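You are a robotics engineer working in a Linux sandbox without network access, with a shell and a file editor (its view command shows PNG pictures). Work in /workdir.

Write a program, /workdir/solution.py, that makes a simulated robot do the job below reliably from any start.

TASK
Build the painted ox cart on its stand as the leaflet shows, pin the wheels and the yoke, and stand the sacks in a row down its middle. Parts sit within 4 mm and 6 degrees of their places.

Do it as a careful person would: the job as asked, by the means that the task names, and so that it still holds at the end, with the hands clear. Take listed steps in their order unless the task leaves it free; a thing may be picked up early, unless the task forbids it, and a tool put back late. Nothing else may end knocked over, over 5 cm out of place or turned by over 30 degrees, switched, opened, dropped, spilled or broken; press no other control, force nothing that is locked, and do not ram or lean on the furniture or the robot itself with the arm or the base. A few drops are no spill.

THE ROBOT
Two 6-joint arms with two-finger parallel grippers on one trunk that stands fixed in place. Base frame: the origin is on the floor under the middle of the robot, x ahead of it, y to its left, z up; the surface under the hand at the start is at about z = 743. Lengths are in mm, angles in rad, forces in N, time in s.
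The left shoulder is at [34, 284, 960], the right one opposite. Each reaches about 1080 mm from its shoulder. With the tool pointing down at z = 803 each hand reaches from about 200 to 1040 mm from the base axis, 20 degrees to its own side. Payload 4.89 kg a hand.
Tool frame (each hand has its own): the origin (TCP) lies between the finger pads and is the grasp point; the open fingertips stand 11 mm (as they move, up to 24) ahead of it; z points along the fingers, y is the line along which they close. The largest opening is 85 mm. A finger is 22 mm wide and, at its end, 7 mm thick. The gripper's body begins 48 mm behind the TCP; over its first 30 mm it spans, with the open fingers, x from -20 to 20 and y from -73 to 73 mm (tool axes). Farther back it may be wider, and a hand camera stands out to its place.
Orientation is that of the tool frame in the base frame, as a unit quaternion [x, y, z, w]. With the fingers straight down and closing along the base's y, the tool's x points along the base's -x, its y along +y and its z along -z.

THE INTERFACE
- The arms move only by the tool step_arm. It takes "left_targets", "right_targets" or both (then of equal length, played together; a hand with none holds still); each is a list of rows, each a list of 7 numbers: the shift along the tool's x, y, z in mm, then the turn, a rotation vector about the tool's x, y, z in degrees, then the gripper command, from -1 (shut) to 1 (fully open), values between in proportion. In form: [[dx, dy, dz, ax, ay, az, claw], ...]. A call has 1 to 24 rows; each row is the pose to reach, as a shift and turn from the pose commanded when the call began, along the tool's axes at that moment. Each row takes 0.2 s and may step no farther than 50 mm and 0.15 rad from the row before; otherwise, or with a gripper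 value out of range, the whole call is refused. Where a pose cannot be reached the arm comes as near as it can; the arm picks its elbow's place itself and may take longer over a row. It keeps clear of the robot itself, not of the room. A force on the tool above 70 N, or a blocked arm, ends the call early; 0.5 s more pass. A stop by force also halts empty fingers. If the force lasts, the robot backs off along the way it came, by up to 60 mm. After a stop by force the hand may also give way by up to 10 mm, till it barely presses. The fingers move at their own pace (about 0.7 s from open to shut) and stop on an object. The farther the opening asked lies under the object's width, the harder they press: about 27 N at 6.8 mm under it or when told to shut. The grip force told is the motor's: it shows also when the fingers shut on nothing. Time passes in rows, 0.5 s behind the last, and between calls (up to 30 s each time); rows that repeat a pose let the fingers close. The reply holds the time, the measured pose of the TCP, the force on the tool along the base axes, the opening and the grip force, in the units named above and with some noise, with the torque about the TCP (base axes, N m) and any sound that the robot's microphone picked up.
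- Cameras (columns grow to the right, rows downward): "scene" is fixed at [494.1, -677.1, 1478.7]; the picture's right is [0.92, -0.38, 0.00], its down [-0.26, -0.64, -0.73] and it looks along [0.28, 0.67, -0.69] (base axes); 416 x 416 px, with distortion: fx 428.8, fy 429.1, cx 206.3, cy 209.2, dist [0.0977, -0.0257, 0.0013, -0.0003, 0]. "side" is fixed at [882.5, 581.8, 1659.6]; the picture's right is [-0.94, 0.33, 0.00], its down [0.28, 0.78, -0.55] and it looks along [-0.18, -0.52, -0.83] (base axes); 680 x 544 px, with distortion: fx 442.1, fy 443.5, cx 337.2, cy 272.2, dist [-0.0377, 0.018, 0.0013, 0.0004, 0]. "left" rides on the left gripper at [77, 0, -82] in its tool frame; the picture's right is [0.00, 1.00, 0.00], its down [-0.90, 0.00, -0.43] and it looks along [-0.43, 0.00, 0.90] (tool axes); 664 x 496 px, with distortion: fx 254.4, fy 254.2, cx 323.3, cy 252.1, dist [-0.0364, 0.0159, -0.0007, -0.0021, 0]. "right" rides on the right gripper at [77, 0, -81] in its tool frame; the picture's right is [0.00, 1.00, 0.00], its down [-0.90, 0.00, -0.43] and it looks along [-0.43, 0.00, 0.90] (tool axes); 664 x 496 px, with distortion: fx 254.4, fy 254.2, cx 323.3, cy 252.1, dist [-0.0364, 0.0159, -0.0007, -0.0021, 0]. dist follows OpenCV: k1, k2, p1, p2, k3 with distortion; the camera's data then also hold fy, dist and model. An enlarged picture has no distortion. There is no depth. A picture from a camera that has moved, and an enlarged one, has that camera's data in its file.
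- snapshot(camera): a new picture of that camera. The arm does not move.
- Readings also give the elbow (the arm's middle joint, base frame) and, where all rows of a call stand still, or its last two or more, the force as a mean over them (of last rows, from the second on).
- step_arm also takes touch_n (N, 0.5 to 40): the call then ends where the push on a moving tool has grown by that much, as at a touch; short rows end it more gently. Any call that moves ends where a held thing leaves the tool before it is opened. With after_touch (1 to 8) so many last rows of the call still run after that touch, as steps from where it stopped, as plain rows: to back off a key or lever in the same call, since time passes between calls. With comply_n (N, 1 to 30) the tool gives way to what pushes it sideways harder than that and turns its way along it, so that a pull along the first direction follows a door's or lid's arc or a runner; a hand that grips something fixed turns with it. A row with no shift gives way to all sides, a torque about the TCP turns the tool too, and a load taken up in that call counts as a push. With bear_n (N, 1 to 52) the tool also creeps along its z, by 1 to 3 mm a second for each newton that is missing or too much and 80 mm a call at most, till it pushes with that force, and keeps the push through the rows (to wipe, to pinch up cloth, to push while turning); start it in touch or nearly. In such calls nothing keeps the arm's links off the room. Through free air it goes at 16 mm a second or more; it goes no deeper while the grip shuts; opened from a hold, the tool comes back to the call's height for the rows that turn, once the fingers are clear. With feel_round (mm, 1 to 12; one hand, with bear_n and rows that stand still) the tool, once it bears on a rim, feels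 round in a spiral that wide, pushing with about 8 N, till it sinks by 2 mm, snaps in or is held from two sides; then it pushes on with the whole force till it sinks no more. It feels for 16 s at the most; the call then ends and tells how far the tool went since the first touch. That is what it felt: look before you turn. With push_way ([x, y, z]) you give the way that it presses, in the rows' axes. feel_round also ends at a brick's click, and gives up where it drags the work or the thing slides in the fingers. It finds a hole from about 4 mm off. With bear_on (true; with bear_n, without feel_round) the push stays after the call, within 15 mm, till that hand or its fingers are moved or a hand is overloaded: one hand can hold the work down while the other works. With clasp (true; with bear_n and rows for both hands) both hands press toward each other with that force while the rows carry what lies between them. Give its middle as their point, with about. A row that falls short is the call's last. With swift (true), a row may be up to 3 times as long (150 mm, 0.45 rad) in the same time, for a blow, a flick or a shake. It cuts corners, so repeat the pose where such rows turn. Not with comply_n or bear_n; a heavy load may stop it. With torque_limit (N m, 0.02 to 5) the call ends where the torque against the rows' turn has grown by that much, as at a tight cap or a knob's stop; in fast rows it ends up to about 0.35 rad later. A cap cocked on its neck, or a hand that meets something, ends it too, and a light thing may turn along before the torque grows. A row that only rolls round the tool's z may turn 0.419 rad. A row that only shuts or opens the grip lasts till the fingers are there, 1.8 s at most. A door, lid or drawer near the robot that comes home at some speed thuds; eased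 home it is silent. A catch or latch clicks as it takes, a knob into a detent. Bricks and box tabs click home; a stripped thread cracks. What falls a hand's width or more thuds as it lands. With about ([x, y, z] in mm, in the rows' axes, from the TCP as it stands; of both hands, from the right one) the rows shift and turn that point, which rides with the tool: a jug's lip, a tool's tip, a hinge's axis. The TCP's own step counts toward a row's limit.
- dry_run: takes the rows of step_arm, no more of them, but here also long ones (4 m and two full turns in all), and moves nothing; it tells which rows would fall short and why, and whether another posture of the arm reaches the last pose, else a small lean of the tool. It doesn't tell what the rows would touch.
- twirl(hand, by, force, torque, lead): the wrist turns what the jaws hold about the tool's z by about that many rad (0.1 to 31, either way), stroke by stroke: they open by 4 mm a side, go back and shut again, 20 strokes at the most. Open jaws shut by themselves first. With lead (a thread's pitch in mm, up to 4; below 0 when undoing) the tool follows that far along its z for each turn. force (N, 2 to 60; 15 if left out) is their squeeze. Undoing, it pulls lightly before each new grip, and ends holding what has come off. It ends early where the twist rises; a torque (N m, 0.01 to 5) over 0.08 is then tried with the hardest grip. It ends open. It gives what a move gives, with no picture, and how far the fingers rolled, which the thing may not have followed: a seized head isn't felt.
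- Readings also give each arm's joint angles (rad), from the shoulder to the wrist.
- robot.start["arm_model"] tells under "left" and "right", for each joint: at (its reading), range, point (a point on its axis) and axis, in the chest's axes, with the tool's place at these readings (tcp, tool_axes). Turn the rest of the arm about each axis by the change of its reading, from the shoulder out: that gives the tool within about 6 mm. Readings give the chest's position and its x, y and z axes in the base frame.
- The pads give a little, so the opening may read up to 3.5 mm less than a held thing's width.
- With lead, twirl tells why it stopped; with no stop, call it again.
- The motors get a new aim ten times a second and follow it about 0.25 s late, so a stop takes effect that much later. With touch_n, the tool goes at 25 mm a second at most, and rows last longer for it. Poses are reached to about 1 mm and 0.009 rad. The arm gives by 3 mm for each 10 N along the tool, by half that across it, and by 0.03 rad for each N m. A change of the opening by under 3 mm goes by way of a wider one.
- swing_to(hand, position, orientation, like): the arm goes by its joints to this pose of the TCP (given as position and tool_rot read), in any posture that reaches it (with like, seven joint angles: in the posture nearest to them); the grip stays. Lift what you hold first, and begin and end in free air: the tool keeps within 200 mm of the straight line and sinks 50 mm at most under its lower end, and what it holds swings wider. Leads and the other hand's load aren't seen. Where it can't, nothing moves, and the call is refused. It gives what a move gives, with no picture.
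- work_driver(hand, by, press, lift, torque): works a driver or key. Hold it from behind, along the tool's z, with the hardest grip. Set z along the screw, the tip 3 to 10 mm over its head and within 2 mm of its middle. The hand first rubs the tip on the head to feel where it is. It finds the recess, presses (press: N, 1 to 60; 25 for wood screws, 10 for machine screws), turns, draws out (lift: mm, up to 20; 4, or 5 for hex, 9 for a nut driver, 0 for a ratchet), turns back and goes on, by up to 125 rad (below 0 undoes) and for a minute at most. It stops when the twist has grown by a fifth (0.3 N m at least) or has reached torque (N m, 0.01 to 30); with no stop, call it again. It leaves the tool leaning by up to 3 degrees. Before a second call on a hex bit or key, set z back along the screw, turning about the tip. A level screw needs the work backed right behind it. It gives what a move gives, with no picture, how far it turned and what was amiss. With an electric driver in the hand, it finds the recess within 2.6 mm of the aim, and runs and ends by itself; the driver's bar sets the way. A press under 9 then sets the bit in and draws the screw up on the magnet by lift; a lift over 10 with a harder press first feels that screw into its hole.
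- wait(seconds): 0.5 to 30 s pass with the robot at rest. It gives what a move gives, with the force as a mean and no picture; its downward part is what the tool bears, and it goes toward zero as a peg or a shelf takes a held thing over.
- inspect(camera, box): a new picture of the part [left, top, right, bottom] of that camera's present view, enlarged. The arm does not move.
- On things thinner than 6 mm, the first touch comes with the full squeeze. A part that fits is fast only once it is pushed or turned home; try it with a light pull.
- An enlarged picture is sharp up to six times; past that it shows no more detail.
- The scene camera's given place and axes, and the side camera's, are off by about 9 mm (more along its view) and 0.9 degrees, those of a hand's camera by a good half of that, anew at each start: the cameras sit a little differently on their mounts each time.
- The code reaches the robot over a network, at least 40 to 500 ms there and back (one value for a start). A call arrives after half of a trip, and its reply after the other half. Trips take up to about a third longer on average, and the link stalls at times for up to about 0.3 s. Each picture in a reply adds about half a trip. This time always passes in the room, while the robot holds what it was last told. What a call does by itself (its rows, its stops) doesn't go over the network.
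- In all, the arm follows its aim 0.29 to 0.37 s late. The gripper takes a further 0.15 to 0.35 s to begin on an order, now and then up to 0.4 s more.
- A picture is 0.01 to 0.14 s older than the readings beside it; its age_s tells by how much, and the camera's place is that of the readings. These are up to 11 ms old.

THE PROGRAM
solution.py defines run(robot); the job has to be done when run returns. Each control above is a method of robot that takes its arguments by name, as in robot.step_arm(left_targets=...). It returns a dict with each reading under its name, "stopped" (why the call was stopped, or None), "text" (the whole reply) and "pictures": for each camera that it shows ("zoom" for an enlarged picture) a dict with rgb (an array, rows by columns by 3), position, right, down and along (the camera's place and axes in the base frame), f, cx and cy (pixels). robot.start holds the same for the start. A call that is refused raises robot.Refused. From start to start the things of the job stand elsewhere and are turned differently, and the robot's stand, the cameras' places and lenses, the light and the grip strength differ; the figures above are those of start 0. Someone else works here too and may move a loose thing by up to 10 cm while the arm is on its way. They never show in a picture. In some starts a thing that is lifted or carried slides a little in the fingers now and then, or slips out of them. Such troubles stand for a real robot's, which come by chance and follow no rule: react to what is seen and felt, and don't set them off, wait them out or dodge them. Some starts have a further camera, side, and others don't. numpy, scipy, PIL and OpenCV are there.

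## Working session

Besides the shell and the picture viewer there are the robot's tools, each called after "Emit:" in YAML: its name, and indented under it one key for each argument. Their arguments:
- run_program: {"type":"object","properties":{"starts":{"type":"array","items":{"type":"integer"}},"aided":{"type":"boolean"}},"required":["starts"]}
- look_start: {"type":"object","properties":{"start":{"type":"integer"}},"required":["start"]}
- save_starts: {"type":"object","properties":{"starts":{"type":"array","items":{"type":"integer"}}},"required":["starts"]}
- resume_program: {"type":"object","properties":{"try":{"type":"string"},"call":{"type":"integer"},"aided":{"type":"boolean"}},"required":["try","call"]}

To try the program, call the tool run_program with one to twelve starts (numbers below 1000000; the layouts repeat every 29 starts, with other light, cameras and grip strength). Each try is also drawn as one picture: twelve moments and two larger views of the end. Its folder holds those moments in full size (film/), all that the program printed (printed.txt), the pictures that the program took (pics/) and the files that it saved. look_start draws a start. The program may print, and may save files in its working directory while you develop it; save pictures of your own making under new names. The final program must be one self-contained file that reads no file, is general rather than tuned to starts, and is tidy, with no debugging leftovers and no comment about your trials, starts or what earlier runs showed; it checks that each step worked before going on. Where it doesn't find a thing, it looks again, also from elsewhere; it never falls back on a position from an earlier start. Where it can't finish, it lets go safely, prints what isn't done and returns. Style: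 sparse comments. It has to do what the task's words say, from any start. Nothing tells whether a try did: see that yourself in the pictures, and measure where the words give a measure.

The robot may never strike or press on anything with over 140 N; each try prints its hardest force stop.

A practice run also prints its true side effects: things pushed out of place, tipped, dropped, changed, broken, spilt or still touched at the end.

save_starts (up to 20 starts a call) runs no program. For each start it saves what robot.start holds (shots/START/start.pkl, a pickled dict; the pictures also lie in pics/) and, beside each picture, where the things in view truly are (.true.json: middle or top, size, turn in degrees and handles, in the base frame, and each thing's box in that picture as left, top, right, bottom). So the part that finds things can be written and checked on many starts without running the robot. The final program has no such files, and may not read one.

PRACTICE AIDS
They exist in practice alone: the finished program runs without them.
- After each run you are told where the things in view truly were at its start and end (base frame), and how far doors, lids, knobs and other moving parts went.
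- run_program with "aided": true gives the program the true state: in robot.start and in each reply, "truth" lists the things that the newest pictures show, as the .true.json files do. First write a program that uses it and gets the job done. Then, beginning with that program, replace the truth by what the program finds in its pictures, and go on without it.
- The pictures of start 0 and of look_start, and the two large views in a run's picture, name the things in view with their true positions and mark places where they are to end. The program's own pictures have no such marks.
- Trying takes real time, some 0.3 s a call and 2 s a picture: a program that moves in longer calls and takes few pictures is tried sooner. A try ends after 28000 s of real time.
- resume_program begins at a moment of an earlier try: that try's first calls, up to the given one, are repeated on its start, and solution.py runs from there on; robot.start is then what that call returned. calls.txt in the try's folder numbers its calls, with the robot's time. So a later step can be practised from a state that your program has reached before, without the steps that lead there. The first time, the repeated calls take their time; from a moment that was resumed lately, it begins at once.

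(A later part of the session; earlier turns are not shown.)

```bash
cd /workdir; cat src/e_arm.py
```

```text
# ---------------------------------------------------------------- the arms

UPPER_ARM, FOREARM, WRIST_OFFSET, WRIST, TOOL = 425.0, 392.0, 134.0, 100.0, 242.0
JOINT_LOW = np.array([-2.9, -1.5, 0.3, -1.1, 0.3, -2.98])
JOINT_HIGH = np.array([2.9, 1.9, 2.75, 4.7, 2.68, 2.98])
FLANGE = pose(R=np.array([[-1, 0, 0], [0, 0, -1], [0, -1, 0.0]]))
MIRROR = np.diag([1.0, -1, 1, 1])
OPEN, HEADROOM = 85.0, TABLE + 95
NO_LOAD = np.zeros((0, 4))


def chain(a, b, radius, gap):
    """Balls (x, y, z, radius) along a line."""
    n = int(np.linalg.norm(np.subtract(b, a)) / gap) + 2
    return np.c_[np.linspace(a, b, n), np.full(n, radius)]


def carry(T, balls):
    return np.c_[apply(T, balls[:, :3]), balls[:, 3]]


def linkage(width):
    """Lines (y0, z0, y1, z1, radius, half breadth) of one finger, the pad first."""
    h, tip = width / 2, finger_reach(width)
    swing = np.arctan2(tip + 33, h - 5.7) - 0.99
    crank = (30.6 + 31.7 * np.cos(swing), -83.5 + 31.7 * np.sin(swing))
    return [(h + 3.7, tip - 3.7, h + 3.7, tip - 35, 3.7, 11), (h + 8.5, tip - 11, h + 8.5, tip - 42, 5, 8),
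            (h + 8, tip - 44.5, h + 25.5, tip - 51, 7.5, 16), (13.2, -77.5, h + 7.5, tip - 44.5, 6.5, 19.5),
            (h + 25.5, tip - 51, *crank, 7.5, 15), (*crank, 30.6, -83.5, 8, 15)]


@functools.lru_cache(None)
def hand_balls(width):
    """The hand with its camera, as balls in the tool frame."""
    balls = [chain((0, 0, -112), (0, 0, -250), 44, 25), chain((0, -18, -84), (0, 18, -84), 25, 18),
             chain(CAMERA_BODY - (0, 9, 0), CAMERA_BODY + (0, 9, 0), 27, 20), chain((75, 0, -103), (35, 0, -124), 9, 12),
             chain((-41, 0, -96), (-41, 0, -108), 25, 20)]
    balls += [chain((x, side * (width / 2 + 1.2), finger_reach(width) - 1), (x, side * (width / 2 + 6.5), finger_reach(width) - 1), 1.2, 9)
              for x in (-10, 10) for side in (1, -1)]
    for y0, z0, y1, z1, r, half in linkage(width):
        for side, x in itertools.product((1, -1), (r - half, 0, half - r)):
            balls.append(chain((x, side * y0, z0), (x, side * y1, z1), r, 1.7 * r))
    return np.concatenate(balls)


@functools.lru_cache(None)
def hand_mesh(width):
    """The hand as it blocks a camera's view."""
    mesh = Mesh().box(-23, 23, -42, 42, -140, -66, PLAIN, plain=True)
    mesh.prism(circle(41, 10), -300, -95, PLAIN, plain=True).box(-58, -30, -17, 17, -120, -83, PLAIN, plain=True)
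    mesh.box(-19, 19, -15, 15, -32, -8, PLAIN, NOMINAL_MOUNT, plain=True)
    across = turn('y', 90) @ turn('z', 90)
    for y0, z0, y1, z1, r, half in linkage(width):
        for side in (1, -1):
            a, b = np.array([side * y0, z0]), np.array([side * y1, z1])
            d = unit(b - a) * (r + 0.8)
            e = np.array([-d[1], d[0]])
            mesh.prism(np.array([a - d - e, b + d - e, b + d + e, a - d + e]), -half - 0.8, half + 0.8,
                       PLAIN, across, plain=True)
    return mesh


def gap_between(a, b):
    return (distance.cdist(a[:, :3], b[:, :3]) - a[:, 3:] - b[:, 3]).min()


def lowest(balls):
    return (balls[:, 2] - balls[:, 3]).min()


def padded(balls):
    """An arm's balls, its links thickened by the room that the robot itself keeps round them."""
    return balls + np.outer(np.arange(len(balls)) < Arm.LINK_BALLS, (0, 0, 0, 18))


class Room:
    """Blocks, and the other arm's balls, to keep clear of."""

    def __init__(self, blocks, balls=None):
        self.poses, self.half, self.round = (np.array(k) for k in zip(*blocks))
        extent = (np.abs(self.poses[:, :3, :3]) @ self.half[..., None])[..., 0]
        self.low, self.high = self.poses[:, :3, 3] - extent, self.poses[:, :3, 3] + extent
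        self.balls = balls

    def gaps(self, balls):
        """The gap to each block and, last, to the other arm, in mm and told up to 40."""
        gaps = np.full(len(self.poses) + 1, 40.0)
        reach = balls[:, 3:] + 40
        near = ((balls[:, :3] - reach < self.high[:, None]) & (balls[:, :3] + reach > self.low[:, None])).all(2)
        i, j = np.flatnonzero(near.any(1)), near.any(0)
        if len(i):
            gaps[i] = (signed_distance(self.poses[i], self.half[i], self.round[i], balls[j, :3]) - balls[j, 3]).min(1)
        if self.balls is not None:
            gaps[-1] = gap_between(padded(balls), self.balls) - 12
        return np.minimum(gaps, 40)

    def clearance(self, balls):
        return self.gaps(balls).min()


class Camera:
    def __init__(self):
        self.error, self.offset = np.eye(4), np.eye(4)
        self.white = np.ones(3, np.float32)


class Mishap(Exception):
    """A step went wrong and has to be begun again."""


class Arm:
    """One arm: its kinematics, its readings and its moves."""

    def __init__(self, robot, name):
        self.robot, self.name = robot, name
        self.flip = np.eye(4) if name == 'left' else MIRROR
        self.side = self.flip[1, 1]
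        start = robot.start
        self.base = np.add(start['arm_model'][name]['point'][0], start['chest position']) * [1, self.side, 1]
        self.camera = Camera()
        self.read(start)
        self.opening = self.width
        self.bias, self.bumped, self.hindered = SAME, False, False
        self.held = self.grasp = self.hold = None
        self.troubles = 0

    def read(self, reply):
        get = lambda key: reply[f'{self.name}_{key}']
        self.sensed = pose(get('position'), Rotation.from_quat(get('tool_rot')).as_matrix())
        self.width = float(get('width'))
        self.force = np.array(reply.get(f'{self.name}_mean force', get('force')), float)
        self.stopped = reply['stopped']

    @property
    def at(self):
        return self.camera.offset @ self.sensed

    def play(self, spread=(0.6, 0.6, 0.6, 0.25, 0.25, 0.25)):
        """An unknown for fit: the hand may be off its readings by about spread."""
        frame = pose(self.sensed[:3, 3])
        return lambda x: setattr(self.camera, 'offset', self.bias @ frame @ twist(x) @ inv(frame)), spread

    def joints(self, T, slack=0.0):
        """Joint angles for this tool pose with the elbow up, or None."""
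        T = self.flip @ T @ self.flip
        w = T[:3, 3] - TOOL * T[:3, 2] - self.base
        if np.hypot(w[0], w[1]) < 2 * WRIST_OFFSET:
            return None
        q1 = -np.arctan2(w[1], w[0]) - np.arcsin(WRIST_OFFSET / np.hypot(w[0], w[1]))
        A = turn('z', np.degrees(q1))[:3, :3]
        w, R = A @ w, A @ T[:3, :3]
        q5, phi = np.arccos(np.clip(-R[1, 2], -1, 1)), np.arctan2(-R[0, 2], -R[2, 2])
        M = (turn('y', np.degrees(phi)) @ turn('x', np.degrees(q5)) @ FLANGE)[:3, :3].T @ R
        a, b = w[0] - WRIST * np.cos(phi), w[2] + WRIST * np.sin(phi)
        c = (a * a + b * b - UPPER_ARM ** 2 - FOREARM ** 2) / (2 * UPPER_ARM * FOREARM)
        if abs(c) > 1:
            return None
        q3 = np.arccos(c)
        q2 = np.arctan2(a, b) - np.arctan2(FOREARM * np.sin(q3), UPPER_ARM + FOREARM * c)
        q = np.array([q1, q2, q3, q2 + q3 - phi, q5, -np.arctan2(M[1, 0], M[0, 0])])
        return q if np.all((q > JOINT_LOW - slack) & (q < JOINT_HIGH + slack)) else None

    def frames(self, q):
        """Shoulder, elbow, first wrist joint and tool, of the arm taken as a left one."""
        q = np.degrees(q)
        shoulder = pose(self.base) @ turn('z', -q[0]) @ turn('y', q[1])
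        elbow = shoulder @ shift(z=UPPER_ARM) @ turn('y', q[2])
        wrist = elbow @ shift(z=FOREARM) @ turn('y', -q[3])
        tool = wrist @ shift(WRIST, -WRIST_OFFSET) @ turn('x', q[4]) @ shift(y=-TOOL) @ FLANGE @ turn('z', -q[5])
        return shoulder, elbow, wrist, tool

    def tool(self, q):
        return self.flip @ self.frames(q)[3] @ self.flip

    LINKS = (chain((0, -138, 0), (0, -138, UPPER_ARM), 66, 70),
             chain((0, -7, 0), (0, -7, FOREARM), 54, 45),
             np.concatenate([chain((0, 8, 0), (0, -WRIST_OFFSET, 0), 52, 35),
                             chain((-15, -WRIST_OFFSET, 0), (WRIST, -WRIST_OFFSET, 0), 52, 35)]))
    LINK_BALLS = sum(map(len, LINKS))

    def balls(self, q, width=None, load=None):
        *links, tool = self.frames(q)
        if load is None:
            load = carry(self.held.local, self.held.kind.balls) if self.held else NO_LOAD
        hand = [hand_balls(round(max(self.width, self.opening) if width is None else width)), load]
        return np.concatenate([carry(self.flip @ T, b) for T, b in zip(links, self.LINKS)]
                              + [carry(self.flip @ tool @ self.flip, np.concatenate(hand))])

    LINK_MESHES = (Mesh().prism(circle(64, 8), -60, UPPER_ARM + 60, PLAIN, plain=True),
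                   Mesh().prism(circle(50, 8), -50, FOREARM + 45, PLAIN, plain=True),
                   Mesh().box(-48, WRIST, -46, 46, -46, 46, PLAIN, plain=True))

    def solids(self):
        offsets = (-138, -7, -WRIST_OFFSET)
        return [(hand_mesh(round(self.width)), self.at)] + [
            (mesh, self.flip @ T @ shift(y=y) @ self.flip) for mesh, T, y in zip(self.LINK_MESHES, self.frames(self.q), offsets)]

    @property
    def q(self):
        return self.joints(self.at, slack=1.0)

    def run(self, poses, **options):
        """Runs through tool poses, each a row; true if it ended at a touch."""
        claw = float(np.clip(2 * self.opening / OPEN - 1, -1, 1))
        origin = self.at
        for i in range(0, len(poses), 24):
            rows = [[*map(float, untwist(inv(origin) @ T)), claw] for T in poses[i:i + 24]]
            reply = self.robot.step_arm(**{self.name + '_targets': rows}, **options)
            self.read(reply)
            if self.stopped:
                if 'as much as was asked' not in self.stopped:
                    self.bumped = 'left the tool' not in self.stopped
                    raise Mishap(f'{self.name} arm: {self.stopped}')
                break
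            origin = poses[i:i + 24][-1]
            if 'would meet' in reply['text'] and apart(self.at, origin)[0] > 3:
                self.hindered = True
                raise Mishap(f'the {self.name} arm is hindered')
        return bool(self.stopped)

    def line(self, goal, step=8.0, **options):
        """A straight, exact move; with touch_n it ends at a touch."""
        if 'bear_n' not in options:
            options.setdefault('comply_n', 30)
        start = self.at
        v = untwist(inv(start) @ goal)
        n = int(max(np.linalg.norm(v[:3]) / step, np.linalg.norm(v[3:]) / min(step, 5))) + 1
        return self.run([start @ twist(v * (i + 1) / n) for i in range(n)], **options)

    def settle(self, goal, point, within=0.3, tries=3):
        """Shifts the tool till a point that rides with it is where goal has it."""
        for _ in range(tries):
            miss = apply(goal, point) - apply(self.at, point)
            if np.linalg.norm(miss) < within:
                break
            self.line(moved(self.at, miss))

    def grip(self, opening):
        self.opening = opening
        self.run([self.at] * 2)

    def take_up(self, part, grasp, grip):
        """Enters the part as held by a hand that was to be at grip; the fingers have set it square between them."""
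        slid = untwist(inv(self.at) @ grip) * (1, 0, 1, 0, 1, 0)
        part.local, part.parent = twist(slid) @ inv(grasp.settled), self
        self.held, self.grasp, self.hold, self.troubles = part, grasp, part.local, 0

    def present_grasp(self):
        grasp = copy.copy(self.grasp)
        grasp.settled = inv(self.held.local)
        return grasp

    def between(self, qa, qb, step, bend):
        """Joint angles from qa to qb, so close that the tool steps no more than step mm and bend degrees."""
        n = 1
        while True:
            qs = np.linspace(qa, qb, n + 1)
            tools = [self.tool(q) for q in qs]
            worst = max(max(np.divide(apart(a, b), (step, bend))) for a, b in zip(tools, tools[1:]))
            if worst <= 1:
                return list(qs[1:])
            n = int(n * worst) + 1

    def raised(self, T, lift):
        """The pose lifted, and drawn toward the shoulder as far as its reach needs."""
        inward = unit((self.base * [1, self.side, 1] - T[:3, 3]) * [1, 1, 0])
        options = [moved(T, lift * (UP + k * inward)) for k in (0, 0.25, 0.5, 1)]
        return next((T for T in options if self.joints(T) is not None), options[-1])

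    def route(self, room, goal):
        """Joint angles of a clear way to goal, or None."""
        qa, qb = self.q, self.joints(goal)
        if qa is None or qb is None:
            return None
        ends = [(self.tool(q), room.gaps(self.balls(q)), lowest(self.balls(q))) for q in (qa, qb)]
        if ends[1][1].min() < -1 or ends[1][1][-1] < 5:
            return None

        def clear(stops, margin=14.0, headroom=HEADROOM):
            if any(q is None for q in stops):
                return False
            for q in (q for a, b in zip(stops, stops[1:]) for q in self.between(a, b, 16, 5)):
                p, balls = self.tool(q)[:3, 3], self.balls(q)
                need = np.min([gaps - 1.5 + 0.1 * np.linalg.norm(p - E[:3, 3]) for E, gaps, _ in ends], 0)
                floor = min([headroom] + [z - 10 + 0.5 * np.linalg.norm((p - E[:3, 3])[:2]) for E, _, z in ends])
                if lowest(balls) < floor or np.any(room.gaps(balls) < np.minimum(need, margin)):
                    return False
            return True

        def exits(q, T, gaps, low):
            """Ways from one end of the route into the open: straight up or, from under something, aside first."""
            ways = [[q]] + [[q, self.joints(self.raised(T, lift), 0.05)] for lift in (40, 90, 150, 230)]
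            ways = list(itertools.takewhile(clear, ways))
            for margin, far, slope, yaw in itertools.product((14, 5), (40, 80, 140), (0.6, 0), turns(8)):
                if len(ways) > 3:
                    break
                aside = moved(T, far * (yaw[:3, 0] + slope * UP))
                way = [q, self.joints(aside, 0.05), self.joints(self.raised(aside, 130), 0.05)]
                if clear(way, margin, low - 3):
                    ways.append(way)
            return ways

        if clear([qa, qb]):
            return [qa, qb]
        pairs = itertools.product(*(enumerate(exits(q, *end)) for q, end in zip((qa, qb), ends)))
        pairs = [(a, b[::-1]) for _, a, b in sorted(((i + j, a, b) for (i, a), (j, b) in pairs), key=by_cost)]
        chance = np.random.default_rng(0)
        middles = np.clip((qa + qb) / 2 + chance.normal((-0.1, -0.25, 0, 0, 0, 0), 0.25, (150, 6)), JOINT_LOW, JOINT_HIGH)
        middles = sorted(middles, key=lambda q: sum(apart(self.tool(q), T)[0] for T, *_ in ends))
        detours = [(pairs[chance.integers(len(pairs))], [middle]) for middle in middles]
        for (a, b), via in [(pair, []) for pair in pairs] + detours:
            if clear([a[-1], *via, b[0]]):
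                return a + via + b
        return None

    def follow(self, stops):
        self.camera.offset = self.bias
        step = 24 if self.held else 36
        qs = [q for a, b in zip(stops, stops[1:]) for q in self.between(a, b, step, 6.5)]
        if len(qs) > 1:
            qs = [(stops[0] + qs[0]) / 2] + qs
        before = ([stops[0]] + qs)[-2]
        qs[-1:] = [before + (qs[-1] - before) * k for k in (0.6, 0.85, 0.95, 1.0)]
        return self.run([self.tool(q) for q in qs])
```

```bash
cd /workdir; cat src/f_seek.py
```

```text
# ---------------------------------------------------------------- finding things

class Thing:
    """A thing at a pose relative to its parent: the room (None), another thing or an arm."""

    def __init__(self, kind, local=SAME, parent=None):
        self.kind, self.local, self.parent = kind, local, parent

    @property
    def at(self):
        return self.local if self.parent is None else self.parent.at @ self.local

    @property
    def centre(self):
        return apply(self.at, self.kind.centre)

    def hand_to(self, parent):
        self.local, self.parent = (self.at if parent is None else inv(parent.at) @ self.at), parent

    def blocks(self):
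        at = self.at
        return [(at @ T, half, round_) for T, half, round_ in self.kind.blocks]

    def play(self, spread, pivot=None):
        """An unknown for fit: the thing may shift and turn along its parent's axes by about spread."""
        start = self.local
        frame = pose(apply(start, self.kind.centre if pivot is None else pivot))
        return lambda x: setattr(self, 'local', frame @ twist(x) @ inv(frame) @ start), spread


def slack(owner, name, spread):
    """An unknown for fit: the pose owner.name may be off by about spread."""
    start = getattr(owner, name)
    return lambda x: setattr(owner, name, start @ twist(x)), spread


def fit(views, things, unknowns, others, reaches, spacing=7.0):
    """Sets the unknowns so that the things' edges meet those in the pictures.

    reaches are the search widths in mm, round by round. Gives for each thing the share of its
    edges that the pictures bear out.
    """
    spread = np.concatenate([np.asarray(s, float) for _, s in unknowns])
    x = np.zeros(len(spread))

    def across(k=None, nudge=0.0):
        for i in range(len(unknowns)) if k is None else [k // 6]:
            unknowns[i][0]((x + nudge * (np.arange(len(x)) == k))[6 * i:6 * i + 6])
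        cameras = {view: inv(view.pose) for view in views}
        poses = {thing: thing.at for thing in things}
        return np.concatenate([(view.pixels(apply(cameras[view] @ poses[thing], P)) * n).sum(1)
                               for view, thing, P, n in found])

    for setter, _ in unknowns:
        setter(np.zeros(6))
    for reach_mm in reaches:
        found, goal, clear, width, owner = [], [], [], [], []
        solids = {thing: (thing.kind.mesh, thing.at) for thing in [*things, *others]}
        for view, (k, thing) in itertools.product(views, enumerate(things)):
            rest = [solid for other, solid in solids.items() if other is not thing]
            P, uv, normal, colours = outline(view, *solids[thing], rest, spacing)
            if len(P):
                scale = view.f / np.median(apply(inv(view.pose) @ thing.at, P)[:, 2])
                reach = float(np.clip(reach_mm * scale, 1.3, 60))
                offset, response = find_edges(view, uv, normal, colours, reach)
                found.append((view, thing, P, normal))
                goal.append((uv * normal).sum(1) + offset)
                clear.append(response)
                width.append(np.full(len(P), reach))
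                owner.append(np.full(len(P), k))
        if not found:
            return [0.0] * len(things)
        goal, clear, width, owner = map(np.concatenate, (goal, clear, width, owner))
        now = across()
        J = np.zeros((len(now), len(x)))
        for k in range(len(x)):
            J[:, k] = (across(k, 0.01) - now) / 0.01
            unknowns[k // 6][0](x[k - k % 6:k - k % 6 + 6])
        for narrow in (1e3, 1.0, 0.7, 0.5, 0.4, 0.4):
            miss = goal - now - (0 if narrow > 1 else J @ dx)
            weight = clear / (1 + (miss / (min(narrow, 1.5) * width)) ** 2) ** 2 / np.maximum(width, 2.0) ** 2
            dx = np.linalg.solve(J.T @ (weight[:, None] * J) + np.diag(spread ** -2),
                                 J.T @ (weight * (goal - now)) - x / spread ** 2)
        x += dx
        across()
    met = (np.abs(goal - now - J @ dx) < 0.7 * width) * np.minimum(clear / 0.25, 1)
    return [met[owner == k].sum() / ((owner == k).sum() + 3) / thing.kind.clarity for k, thing in enumerate(things)]


def render(view, solids):
    """Depth and index of the nearest solid, at every second pixel."""
    shape = tuple((view.size[::-1] + 1) // 2)
    nearness, index = np.zeros(shape, np.float32), np.full(shape, -1)
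    rays = np.dstack([(2 * np.indices(shape)[::-1].transpose(1, 2, 0) - view.centre) / view.f, np.ones(shape)]).astype(np.float32)
    for k, (mesh, T) in enumerate(solids):
        T = inv(view.pose) @ T
        tris, normals = apply(T, mesh.tris), mesh.normals @ T[:3, :3].T
        height = (tris[:, 0] * normals).sum(1)
        corners = view.pixels(tris) / 2
        low = np.clip(np.floor(corners.min(1)), 0, shape[::-1]).astype(int)
        high = np.clip(np.ceil(corners.max(1)) + 1, 0, shape[::-1]).astype(int)
        sides = np.float32(np.cross(tris, np.roll(tris, -1, 1)))
        for i in np.flatnonzero((height < -0.1) & (tris[..., 2].max(1) > 5) & (high > low).all(1)):
            window = np.s_[low[i, 1]:high[i, 1], low[i, 0]:high[i, 0]]
            plane = rays[window] @ np.float32(normals[i] / height[i])
            closer = (rays[window] @ sides[i].T <= 0).all(2) & (plane > nearness[window])
            nearness[window][closer], index[window][closer] = plane[closer], k
    return 1 / np.maximum(nearness, 1e-5), index


class Evidence:
    """Where several pictures agree on a colour, apart from the things already known; it shows the furniture."""

    def __init__(self, views, known):
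        self.views = views
        self.free = [render(v, [(t.kind.mesh, t.at) for t in known] + v.blockers)[1] < 0 for v in views]

    def level(self, colour, P):
        total, count = np.zeros(P.shape[:-1], np.float32), np.zeros(P.shape[:-1], np.float32)
        for view, free in zip(self.views, self.free):
            local = apply(inv(view.pose), P)
            uv = view.pixels(local)
            u, v = np.moveaxis(np.clip(uv + 0.5, 0, view.size - 1).astype(int), -1, 0)
            told = view.inside(uv) & (local[..., 2] > 20) & free[v // 2, u // 2]
            total += told * np.log(0.15 + 0.85 * view.tint(colour)[v, u])
            count += told
        mean = (np.exp(total / np.maximum(count, 1)) - 0.15) / 0.85
        return mean * np.minimum(count / min(len(self.views), 2.5), 1)

    def score(self, members, poses):
        """How well the (kind, pose) members, put at each of the poses, match."""
        total = 0
        for kind, T in members:
            P = apply(T, np.r_[kind.body, kind.around]) @ poses[:, :3, :3].swapaxes(1, 2) + poses[:, None, :3, 3]
            level = self.level(kind.colour, P)
            total += level[:, :len(kind.body)].mean(1) - 0.5 * level[:, len(kind.body):].mean(1)
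        return total / len(members)

    def contrast(self, kind, poses):
        """How much the colours differ across the kind's rim, at each of the poses."""
        total = 0
        for view, free in zip(self.views, self.free):
            T = np.float32(inv(view.pose) @ poses)
            local = np.float32([kind.body, kind.around])[:, None] @ T[:, :3, :3].swapaxes(1, 2) + T[:, None, :3, 3]
            uv = view.pixels(local)
            u, v = np.moveaxis(np.clip(uv + 0.5, 0, view.size - 1).astype(int), -1, 0)
            told = (view.inside(uv) & (local[..., 2] > 20) & free[v // 2, u // 2]).all(0)
            inner, outer = np.log(cv2.GaussianBlur(view.rgb, (0, 0), 1.0) + 10)[v, u]
            total += (np.minimum(np.linalg.norm(inner - outer, axis=-1), 0.4) * told).sum(1) + 0.2 * (~told).sum(1)
        return total

    def places(self, members, low, high):
        """The likeliest poses of members that stand on the table, the first one's centre within a box."""
        (kind, T), places = members[0], []
        pivot = apply(T, kind.body.mean(0))
        for seed in peaks(lambda P: self.level(kind.colour, P), kind, low, high, 3):
            poses = np.array([shift(*seed[:2], TABLE) @ yaw @ members[-1][0].rests[0] @ shift(*-pivot[:2]) for yaw in turns(24)])
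            scores = self.score(members, poses)
            best = np.flatnonzero((scores >= np.roll(scores, 1)) & (scores >= np.roll(scores, -1)))
            poses = poses[best[np.argsort(-scores[best])[:6]]]
            places += zip(*climb(lambda poses: self.score(members, poses), poses, pivot, (15, 15, 0, 0, 0, 7), 8, 50))
        return [T for _, T in sorted(places, key=by_gain)[:5]]

    def pushed(self, members, T):
        """Likely poses of members that were at T and have been pushed along the table."""
        pivot, steps = members[-1][0].centre, range(-120, 121, 15)
        poses = np.array([shift(x, y) @ T @ pose(pivot) @ turn('z', yaw) @ pose(-pivot)
                          for x, y, yaw in itertools.product(steps, steps, range(-30, 31, 10))])
        best = poses[np.argsort(-self.score(members, poses))[:5]]
        return climb(lambda poses: self.score(members, poses), best, pivot, (8, 8, 0, 0, 0, 5), 6, 40)[1]


def peaks(level_at, kind, low, high, count):
    """The likeliest places of the kind's centre within a box."""
    gap = max(kind.size / 3, 4.0)
    P = np.stack(np.meshgrid(*(np.arange(a, b + gap, gap) for a, b in zip(low, high)), indexing='ij'), -1)
    level = ndimage.gaussian_filter(level_at(P), 0.6 * kind.size / gap, mode='constant')
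    best = (level == ndimage.maximum_filter(level, int(4 * kind.size / gap) | 1)) & (level > 0.01)
    return P[best][np.argsort(-level[best])[:count]]


def climb(score, poses, pivot, spread, rounds, tries):
    """Betters each of the poses by random shifts and turns about its pivot; gives their scores and them."""
    chance, each = np.random.default_rng(0), np.arange(len(poses))
    for scale in np.geomspace(1, 0.15, rounds):
        x = chance.normal(size=(len(poses), tries, 6)) * np.reshape(spread, (-1, 1, 6)) * scale
        x[:, 0] = 0
        near = np.tile(poses[:, None], (1, tries, 1, 1))
        near[..., :3, :3] = Rotation.from_rotvec(x[..., 3:].reshape(-1, 3), degrees=True).as_matrix().reshape(-1, tries, 3, 3) @ near[..., :3, :3]
        near[..., :3, 3] += x[..., :3] + (poses[:, None, :3, :3] - near[..., :3, :3]) @ pivot
        scores = score(near.reshape(-1, 4, 4)).reshape(-1, tries)
        poses = near[each, scores.argmax(1)]
    return scores.max(1), poses


BARE_TABLE, SURROUNDINGS = palette({GREY: 1}), palette({GREY: 0.35, TAN: 0.15, MAROON: 0.15, GREEN: 0.1, BLUE: 0.05}, 0.3)


class Traces:
    """How much more each pixel looks like a part of one kind than like what is known to be there, from -1 to 1."""

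    def __init__(self, views, known, kind, low, high):
        self.views, self.kind, self.chosen = views, kind, range(len(views))
        self.depths, self.odds, self.blurred = [], [], {}
        for view in views:
            depth, index = render(view, [(t.kind.mesh, t.at) for t in known] + view.blockers)
            behind = np.array([np.max([p for p, _ in t.kind.coats], 0) for t in known]
                              + [BARE_TABLE] * len(view.blockers) + [SURROUNDINGS, BARE_TABLE])
            floor = view.on_level(2 * np.indices(index.shape)[::-1].transpose(1, 2, 0), TABLE)
            index[(index < 0) & np.any((floor < low + (8, 8, -1)) | (floor > high - (0, 8, 0)), -1)] = -2
            index, depth = (a.repeat(2, 0).repeat(2, 1)[:view.size[1], :view.size[0]] for a in (index, depth))
            mixture = view.mixtures()
            known_odds = np.max([behind[np.roll(index, d, (0, 1)), mixture] for d in itertools.product((-2, 2), repeat=2)], 0)
            odds = np.array([(p[mixture] - 1.5 * known_odds) / (p[mixture] + 1.5 * known_odds) for p, _ in kind.coats])
            self.depths.append(np.pad(depth[1:-1, 1:-1], 1))
            self.odds.append(odds * (index < len(known)))

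    def best_views(self, p):
        """The same, with only the four pictures that show the place p best."""
        ball = p + fill([block(*[-self.kind.radius / 2, self.kind.radius / 2] * 3)], self.kind.radius / 2)
        shown = {k: self.look_up(k, apply(inv(self.views[k].pose), ball), 0, 0.5)[1].mean() for k in self.chosen}
        best = copy.copy(self)
        best.chosen = sorted(self.chosen, key=lambda k: -shown[k] * self.views[k].f / np.linalg.norm(self.views[k].pose[:3, 3] - p))[:4]
        return best

    def look_up(self, k, local, layer, blur):
        """The odds in the kth picture at points in its camera's frame, and whether they are in sight."""
        view = self.views[k]
        u, v = np.moveaxis(np.clip(view.pixels(local) + 0.5, 0, view.size - 1).astype(int), -1, 0)
        told = (local[..., 2] > 20) & (self.depths[k][v, u] > local[..., 2] - 3)
        if (k, blur) not in self.blurred:
            self.blurred[k, blur] = np.array([cv2.GaussianBlur(odds, (0, 0), blur * view.f / 330) for odds in self.odds[k]])
        return self.blurred[k, blur][layer, v, u] * told, told

    def level(self, P):
        odds, told = np.sum([self.look_up(k, apply(inv(view.pose), P), 0, self.kind.size / 6) for k, view in enumerate(self.views)], 0)
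        return np.maximum(odds / np.maximum(told, min(len(self.views), 2.5)), 0) ** 2

    def score(self, poses, blur=0.5):
        """The odds summed over the part's outlines in the pictures, for each of the poses; about 1 at best."""
        P, N, layer = self.kind.skin
        total = 0
        for k in self.chosen:
            T = np.float32(inv(self.views[k].pose) @ poses)
            toward = -unit(T[:, None, :3, 3] @ T[:, :3, :3])[:, 0]
            odds, _ = self.look_up(k, P @ T[:, :3, :3].swapaxes(1, 2) + T[:, None, :3, 3], layer, blur)
            total += (odds * np.maximum(toward @ N.T, 0)).mean(1)
        return 4 * total / len(self.chosen)

    def poses_near(self, seed, solid, levels, guesses, count=5):
        """The best poses (score, pose, flat) of a part near seed, all unlike; flat numbers its ways to rest, 0 for none."""
        kind, chance, n = self.kind, np.random.default_rng(0), 3000
        middle, blur = kind.mesh.middle, kind.radius / 12
        solid = [b for b in solid if b is TABLE_BLOCK or depth_in([b], seed[None])[0] < 1.6 * kind.radius]
        probes = kind.skin[0][:30]

        def merit(poses):
            P = probes @ poses[:, :3, :3].swapaxes(1, 2) + poses[:, None, :3, 3]
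            gap = depth_in(solid, P.reshape(-1, 3)).reshape(len(poses), -1).min(1)
            return self.score(poses, blur) - 0.025 * np.maximum(-gap - 1, 0) - 0.005 * np.maximum(gap - 6, 0)

        rests = [shift(z=level) @ rest for level in levels for rest in kind.rests]
        rests = [T for T in rests if abs(apply(T, middle)[2] - seed[2]) < 10 + kind.radius]
        groups = [np.tile(SAME, (n, 1, 1))] + [np.array([yaw @ T for yaw in turns(200)]) for T in rests]
        groups[0][:, :3, :3] = Rotation.random(n, random_state=0).as_matrix()
        starts = [(T, 0) for T in guesses]
        for flat, poses in enumerate(groups):
            free = slice(2 if flat else 3)
            poses[:, free, 3] = (seed + chance.normal(size=(len(poses), 3)) * kind.radius / 4 - poses[:, :3, :3] @ middle)[:, free]
            starts += [(T, flat) for T in poses[np.argsort(-merit(poses))[:5 if flat else 40]]]
        for blur, step, keep in ((blur, 1, 16), (blur / 2, 0.8, 12), (0.5, 0.4, count)):
            spread = [np.repeat((kind.radius / 7, 10), 3) * step * ((1, 1, 0, 0, 0, 1) if flat else 1) for _, flat in starts]
            scores, poses = climb(merit, np.array([T for T, _ in starts]), middle, spread, 12, 14)
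            options = []
            for score, T, (_, flat) in sorted(zip(scores, poses, starts), key=lambda option: -option[0] - 0.05 * bool(option[2][1])):
                unlike = [np.any(np.greater(kind.apart(T, other), (kind.radius / 8, 12))) for _, other, group in options if group == flat]
                if not unlike or len(options) < keep and all(unlike):
                    options.append((score, T, flat))
            starts = [option[1:] for option in options] + [(options[0][1] @ twin, 0) for twin in kind.twins]
        return options
```

```bash
cd /workdir; cat src/g_cell.py
```

```text
# ---------------------------------------------------------------- looking round

COARSE, FINE = (24, 16, 10, 6, 4), (4, 2, 1, 0.5, 0.3)
SHOVED, SLIDING = (15, 15, 0.01, 0.01, 0.01, 5), (2, 2, 0.01, 0.01, 0.01, 0.5)
MOUNTING = (4, 4, 8, 0.6, 0.6, 0.6)


def tool_down(p, yaw=0.0, pitch=0.0):
    return pose(p) @ turn('z', yaw) @ turn('y', 180 - pitch)


def looking(eye, target, roll):
    """The tool's pose when its camera has the target in view, clear of the fingers."""
    z = unit(target - eye)
    down = unit(UP - z * z[2])
    return pose(eye, np.c_[np.cross(down, z), down, z]) @ turn('z', roll) @ turn('x', -12) @ inv(NOMINAL_MOUNT)


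def strain(q):
    """A cost for postures near full stretch or near a joint's end."""
    return 4 * max(0.75 - q[2], 0) + 3 * np.maximum(0.3 - np.minimum(q - JOINT_LOW, JOINT_HIGH - q), 0).sum()


class Cell:
    """The arms, the things on the table, and the means to see and get round them."""

    def __init__(self, robot):
        self.robot = robot
        self.arms = [Arm(robot, name) for name in HANDS]
        self.things, self.stand, self.leaflet, self.seats = [], None, None, []
        self.low, self.high = np.array([NEAR, -WIDE, TABLE]), np.array([FAR, WIDE, TABLE + 60])
        self.chance, self.variety, self.missed = np.random.default_rng(0), 0.0, collections.Counter()
        self.unseen = [block(480, 1300, -900, 900, TABLE, TABLE + 160), block(960, 1300, -500, 500, TABLE, TABLE + 320)]

    def other(self, arm):
        return self.arms[arm is self.arms[0]]

    def free_arms(self):
        return [arm for arm in self.arms if not arm.held]

    def blocks(self, without=()):
        """The table and what is on it."""
        fixed = [t for t in self.things if t not in without and t.parent not in self.arms]
        return [TABLE_BLOCK, *(b for t in fixed for b in t.blocks())]

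    def room(self, arm=None, without=()):
        """What is in the way; with an arm given, the other arm too."""
        other = arm and self.other(arm)
        return Room(self.blocks(without) + self.unseen, other and padded(other.balls(other.q)))

    def way_to(self, arm, goal):
        """A clear way for the arm; the other one is sent off if that helps and it holds nothing."""
        stops, other = arm.route(self.room(arm), goal), self.other(arm)
        if stops is None and not other.held and self.park(other):
            stops = arm.route(self.room(arm), goal)
        return stops

    def go(self, arm, goal):
        stops = self.way_to(arm, goal)
        if stops is None:
            raise Mishap(f'no clear way for the {arm.name} arm')
        arm.follow(stops)
        if apart(arm.at, goal)[0] > 10:
            raise Mishap(f'the {arm.name} arm fell short')

    def park(self, arm):
        over_table = (690, np.clip(520 * arm.side, self.low[1] + 130, self.high[1] - 130), 1020)
        home = tool_down(over_table if arm.held else (520, 500 * arm.side, 1060), 0, 10)
        stops = apart(arm.at, home)[0] > 20 and arm.route(self.room(arm), home)
        if stops:
            arm.follow(stops)
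        return bool(stops)

    def make_way(self, arm, poses):
        """Sends the other arm off if it is near where this one is to work."""
        other, room = self.other(arm), self.room(arm)
        if any(room.gaps(arm.balls(q))[-1] < 20 for q in map(arm.joints, poses) if q is not None):
            if not (self.park(other) or self.park(arm) and self.park(other)):
                raise Mishap(f'the {other.name} arm is in the way')

    def look(self, arm, P=None, margin=12.0):
        """A picture from the arm's camera, enlarged to the points P."""
        if P is None:
            picture = self.robot.snapshot(camera=arm.name)['pictures'][arm.name]
        else:
            lens = self.robot.start['pictures'][arm.name]
            size = np.array(lens['rgb'].shape[1::-1])
            local = apply(inv(arm.at @ NOMINAL_MOUNT @ arm.camera.error), P)
            depth = np.maximum(local[:, 2:], 30)
            uv = lens['f'] * local[:, :2] / depth + (lens['cx'], lens['cy'])
            pad = lens['f'] * margin / depth
            low, high = np.clip((uv - pad).min(0), 0, size), np.clip((uv + pad).max(0), 0, size)
            extent = size * np.clip(((high - low) / size).max(), 1 / 6, 1)
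            corner = np.clip((low + high - extent) / 2, 0, size - extent)
            box = [int(k) for k in (*corner, *(corner + extent))]
            picture = self.robot.inspect(camera=arm.name, box=box)['pictures']['zoom']
        view = View(picture, arm.camera)
        view.blockers = [solid for each in self.arms for solid in each.solids()]
        return view

    def viewpoints(self, arm, P, without=(), across=(), beside=None, ranges=(230, 310), steep=0):
        """Tool poses (cost, pose) that show the points P well and from another side than the eyes across."""
        centre, q_now, other = P.mean(0), arm.q, self.other(arm)
        options = []
        for azimuth, height, far in itertools.product(range(0, 360, 20), (20, 35, 50, 65, 80), ranges):
            ray = (turn('z', azimuth) @ turn('y', -height))[:3, 0]
            cost = far / 150 + sum(4 * (ray @ unit(eye - centre)) ** 2 for eye in across) + (not across) * (80 - height) / 30
            cost += max(steep - height, 0) / 8 + self.variety * self.chance.random()
            for roll in (0, 90, 180, 270):
                T = looking(centre + far * ray, centre, roll)
                q = arm.joints(T)
                if q is not None:
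                    options.append((cost + strain(q) + 0.15 * np.abs(q - q_now).sum(), tuple(centre + far * ray), T))
        room = self.room(arm if other.held else None)
        solids = [(t.kind.mesh, t.at) for t in self.things if t not in without]
        if beside is not None:
            room.balls = np.concatenate([padded(other.balls(other.joints(T, 1.0))) for T in beside])
            solids += other.solids()
        hidden = functools.lru_cache(None)(lambda eye: 1 - in_sight(np.array(eye), P, solids).mean())
        best = []
        for cost, eye, T in sorted(options, key=by_cost):
            if len(best) >= 4 and cost > best[3][0]:
                break
            balls = arm.balls(arm.joints(T))
            if lowest(balls) > HEADROOM and room.clearance(balls) > 22:
                best = sorted(best + [(cost + 9 * hidden(eye), T)], key=by_cost)
        return best[:4]

    def view_from(self, arms, P, **wishes):
        """Takes one of the arms to where it sees the points P; gives that arm, or None."""
        options = [(cost, arm, T) for arm in arms for cost, T in self.viewpoints(arm, P, **wishes)]
        for _, arm, T in sorted(options, key=by_cost):
            stops = self.way_to(arm, T)
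            if stops:
                arm.follow(stops)
                return arm
        return None

    def views_of(self, P, count=2, margin=12.0, without=(), ranges=(230, 310), steep=35, earlier=()):
        """So many more pictures of the points P, from different sides."""
        views = list(earlier)
        for _ in range(count):
            arm = self.view_from(self.free_arms(), P, without=without, across=[v.pose[:3, 3] for v in views], ranges=ranges, steep=steep)
            if arm:
                if not in_sight((arm.at @ NOMINAL_MOUNT)[:3, 3], P, self.other(arm).solids()).all():
                    self.park(self.other(arm))
                views.append(self.look(arm, P, margin))
        return views

    def sweep(self, again=0):
        """Pictures of the whole table; each further sweep takes them from other places."""
        views = []
        dx, dy = ((0, 0), (-60, -70), (40, 80))[again % 3]
        for arm in self.free_arms():
            self.park(self.other(arm))
            for x, y, yaw, pitch in ((640, 130, 0, 10), (790, 130, -150, -5), (800, 330, -90, 0), (620, 450, 0, 10)):
                T = tool_down((x + dx, (y + dy) * arm.side, 1050), yaw * arm.side, pitch)
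                stops = arm.route(self.room(arm), T)
                if stops:
                    arm.follow(stops)
                    views.append(self.look(arm))
        return views

    def fit(self, views, things, unknowns, reaches=FINE):
        return fit(views, things, unknowns, [t for t in self.things if t not in things], reaches)

    def riders(self, thing):
        return [t for t in self.things if t.parent is thing]

    def balance(self, views):
        """Takes each camera's colour cast from the grey of the table."""
        grid = fill([block(560, 950, -500, 500, TABLE, TABLE)], 12)
        for arm in self.arms:
            rgb = np.concatenate([sample(v.rgb, v.project(grid)[None])[0][v.sees(grid)] for v in views if v.camera is arm.camera])
            rgb = rgb[rgb.mean(1) > 40]
            rgb /= rgb.mean(1, keepdims=True)
            white = np.ones(3)
            for within in (0.25, 0.12, 0.06, 0.04):
                white = np.median(rgb[np.abs(rgb - white).max(1) < within], 0)
            arm.camera.white = white.astype(np.float32)

    def find_large(self, views, members, places):
        """The last of the members, with the others on it, at the best of the places; or None."""
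        tried = []
        for T in places:
            thing = Thing(members[-1][0], T)
            group = [thing] + [Thing(k, local, thing) for k, local in members[:-1]]
            mounts = [slack(arm.camera, 'error', MOUNTING) for arm in self.arms if self.unseen]
            tried.append((np.mean(self.fit(views, group, [thing.play(SHOVED), *mounts], COARSE)), group))
            for undo, _ in mounts:
                undo(np.zeros(6))
        note('large', sorted(t[0] for t in tried))  #dev
        support, group = max(tried, key=by_cost, default=(0, None))
        return group if support > 0.42 else None

    def find_leaflet(self, views):
        poses = np.array([shift(x, y, TABLE) @ turn('z', yaw) for x in range(860, 1160, 10)
                          for y in range(-360, 361, 12) for yaw in range(-15, 16, 3)])
        scores = Evidence(views, self.things).contrast(LEAFLET, poses)
        tried = []
        for _ in range(6):
            leaflet = Thing(LEAFLET, poses[scores.argmax()])
            scores[np.abs(poses[:, :2, 3] - leaflet.at[:2, 3]).max(1) < 30] = -np.inf
            tried.append((self.fit(views, [leaflet], [leaflet.play(SHOVED)], COARSE[1:])[0], leaflet))
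        note('leaflet', [(t[0], t[1].at[:2, 3]) for t in tried])  #dev
        support, self.leaflet = max(tried, key=by_cost)
        self.things.append(self.leaflet)
        return support > 0.4

    def find_table(self, views):
        """Narrows the room in which parts may lie to the table's top."""
        tables = [Thing(TABLETOP, shift(NEAR + 40, y, TABLE)) for y in range(-160, 161, 40)]
        tried = [(self.fit(views, [table], [table.play(SHOVED)], COARSE)[0], table) for table in tables]
        support, table = max(tried, key=by_cost)
        note('table', sorted(t[0] for t in tried), table.at[:2, 3], heading(table.at))  #dev
        corners = apply(table.at, TABLETOP.corners)
        self.low[:2], self.high[1] = corners[:, :2].min(0), corners[:, 1].max()
        return support > 0.5

    def find_furniture(self, views):
        """Finds the stand and the racks, from them how the cameras sit on the hands, and then the leaflet and the table."""
        self.things = []
        for arm in self.arms:
            arm.camera.error = arm.camera.offset = arm.bias = SAME
        for members, y0, y1, height, ways in (([(STAND, SAME)], -400, 400, 110, 2), (rack_load(1) + [(RACK, SAME)], 0, WIDE, 55, 1),
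                                              (rack_load(-1) + [(RACK, SAME)], -WIDE, 0, 55, 1)):
            places = Evidence(views, self.things).places(members, (NEAR, y0, TABLE + height - 20), (FAR, y1, TABLE + height + 20))
            group = self.find_large(views, members, [T @ spin for T in places for spin in turns(ways)])
            if group is None:
                return False
            self.things += group
        self.stand = self.things[0]
        unknowns = [t.play((6, 6, 0.2, 0.02, 0.02, 2) if t.parent is None else (0.6, 0.6, 0.2, 0.3, 0.3, 0.5)) for t in self.things]
        unknowns += [slack(arm.camera, 'error', MOUNTING) for arm in self.arms]
        unknowns.append(slack(self.arms[1].camera, 'offset', (1, 1, 1, 0.02, 0.02, 0.02)))
        support = self.fit(views, self.things, unknowns, (14, 10, 6, 4, 2, 1.5))
        note('furniture', support, [untwist(arm.camera.error) for arm in self.arms])  #dev
        self.arms[1].bias = self.arms[1].camera.offset
        sure = min(s for s, t in zip(support, self.things) if t.parent is None) > 0.63
        return sure and self.find_leaflet(views) and self.find_table(views)

    def levels(self, p):
        """Heights of the flat tops at or beside a point."""
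        tops = {TABLE}
        for thing in self.things:
            for T, half, _ in thing.blocks() if thing.kind in (STAND, RACK) else ():
                if half[:2].min() > 30 and np.all(np.abs(apply(inv(T), p)[:2]) < half[:2] + 8):
                    tops.add(T[2, 3] + half[2])
        return tops

    def judge(self, kind, T, flat, traces):
        """Fits a part from the pose T on; gives how good the match is, and the part. The leaflet's pictures don't count."""
        part = Thing(kind, T)
        spread = (4, 4, 0.6, 0.8, 0.8, 8) if flat else (4, 4, 4, 8, 8, 8)
        support, = self.fit([traces.views[k] for k in traces.chosen], [part], [part.play(spread)], (6, 4, 2.5, 1.5, 1, 0.7))
        match = traces.score(part.at[None])[0]
        if depth_in(self.leaflet.blocks(), part.centre[None])[0] < 2:
            return 0.0, part
        gap = depth_in(self.blocks(without=[self.leaflet]), apply(part.at, kind.mesh.edges[:, 0])).min()
        amiss = max(gap - 2.5, 0) + max(-gap - 2, 0) * (not any(kind.apart(home.at, part.at)[0] < 8 for home in self.homes(kind)))
        note('  judge', flat, support, match, amiss, apply(part.at, kind.mesh.middle), part.at[:3, 2]) if VERBOSE else 0  #dev
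        quality = support + 0.7 * match + 0.06 * bool(flat) - min(0.03 * amiss, 0.3)
        return quality * np.clip(match / 0.12, 0, 1) * min(support / 0.4, 1), part

    def homes(self, kind):
        """The slots and seats that are made for this kind."""
        racks = [t for t in self.things if t.kind is RACK]
        slots = [Thing(k, T, rack) for rack, side in zip(racks, (1, -1)) for k, T in rack_load(side) + PIN_HOLES]
        return [home for home in slots + self.seats if home.kind is kind]

    def search(self, kind, views, low, high, count=1, least=0.55, guess=None):
        """Up to count parts of a kind, not yet known, with their centres in the box; the likeliest first."""
        everything, solid, found = Traces(views, self.things, kind, self.low, self.high), self.blocks(), []
        seeds = [p for p in peaks(everything.level, kind, low, high, 30) if -10 < depth_in(solid, p[None])[0] < kind.radius + 10]
        for seed in seeds[:count + 3] + ([guess.centre] if guess else []):
            if any(np.linalg.norm(seed - part.centre) < kind.radius / 2 for _, part in found):
                continue
            traces = everything.best_views(seed)
            guesses = [t.at for t in [guess, *self.homes(kind)] if t and np.linalg.norm(t.centre - seed) < kind.radius]
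            options = traces.poses_near(seed, solid, self.levels(seed), guesses)
            tried = [self.judge(kind, T, flat, traces) for score, T, flat in options if score > max(0.08, 0.7 * options[0][0])]
            tried += [self.judge(kind, T, False, traces) for T in guesses]
            quality, part = min(tried, key=by_gain, default=(0, None))
            if quality > 0.3:
                tried += [self.judge(kind, part.at @ twin, False, traces) for twin in kind.twins]
                quality, part = min(tried, key=by_gain)
            note('seed', kind.name, seed, sorted([t[0] for t in tried])[::-1][:4])  #dev
            if quality > least:
                part.local = kind.squared(part.local)
                found.append((quality, part))
        parts = []
        for _, part in sorted(found, key=by_gain):
            if all(depth_in(p.blocks(), apply(part.at, kind.body)).min() > -1 for p in parts):
                parts.append(part)
        return parts[:count]

    def survey(self):
        views = []
        for again in range(3):
            views += self.sweep(again)
            self.balance(views)
            if self.stand is None or self.unseen:
                if not self.find_furniture(views):
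                    continue
                self.unseen = []
            for kind, count in 2 * ((YOKE, 1), (SACK, 3), (PIN, 3)):
                missing = count - sum(t.kind is kind for t in self.things)
                if missing:
                    self.things += self.search(kind, views, self.low - (10, 10, 0), self.high + (0, 10, 0), missing)
            if sum(t.kind in (YOKE, SACK, PIN) for t in self.things) == 7:
                return
```

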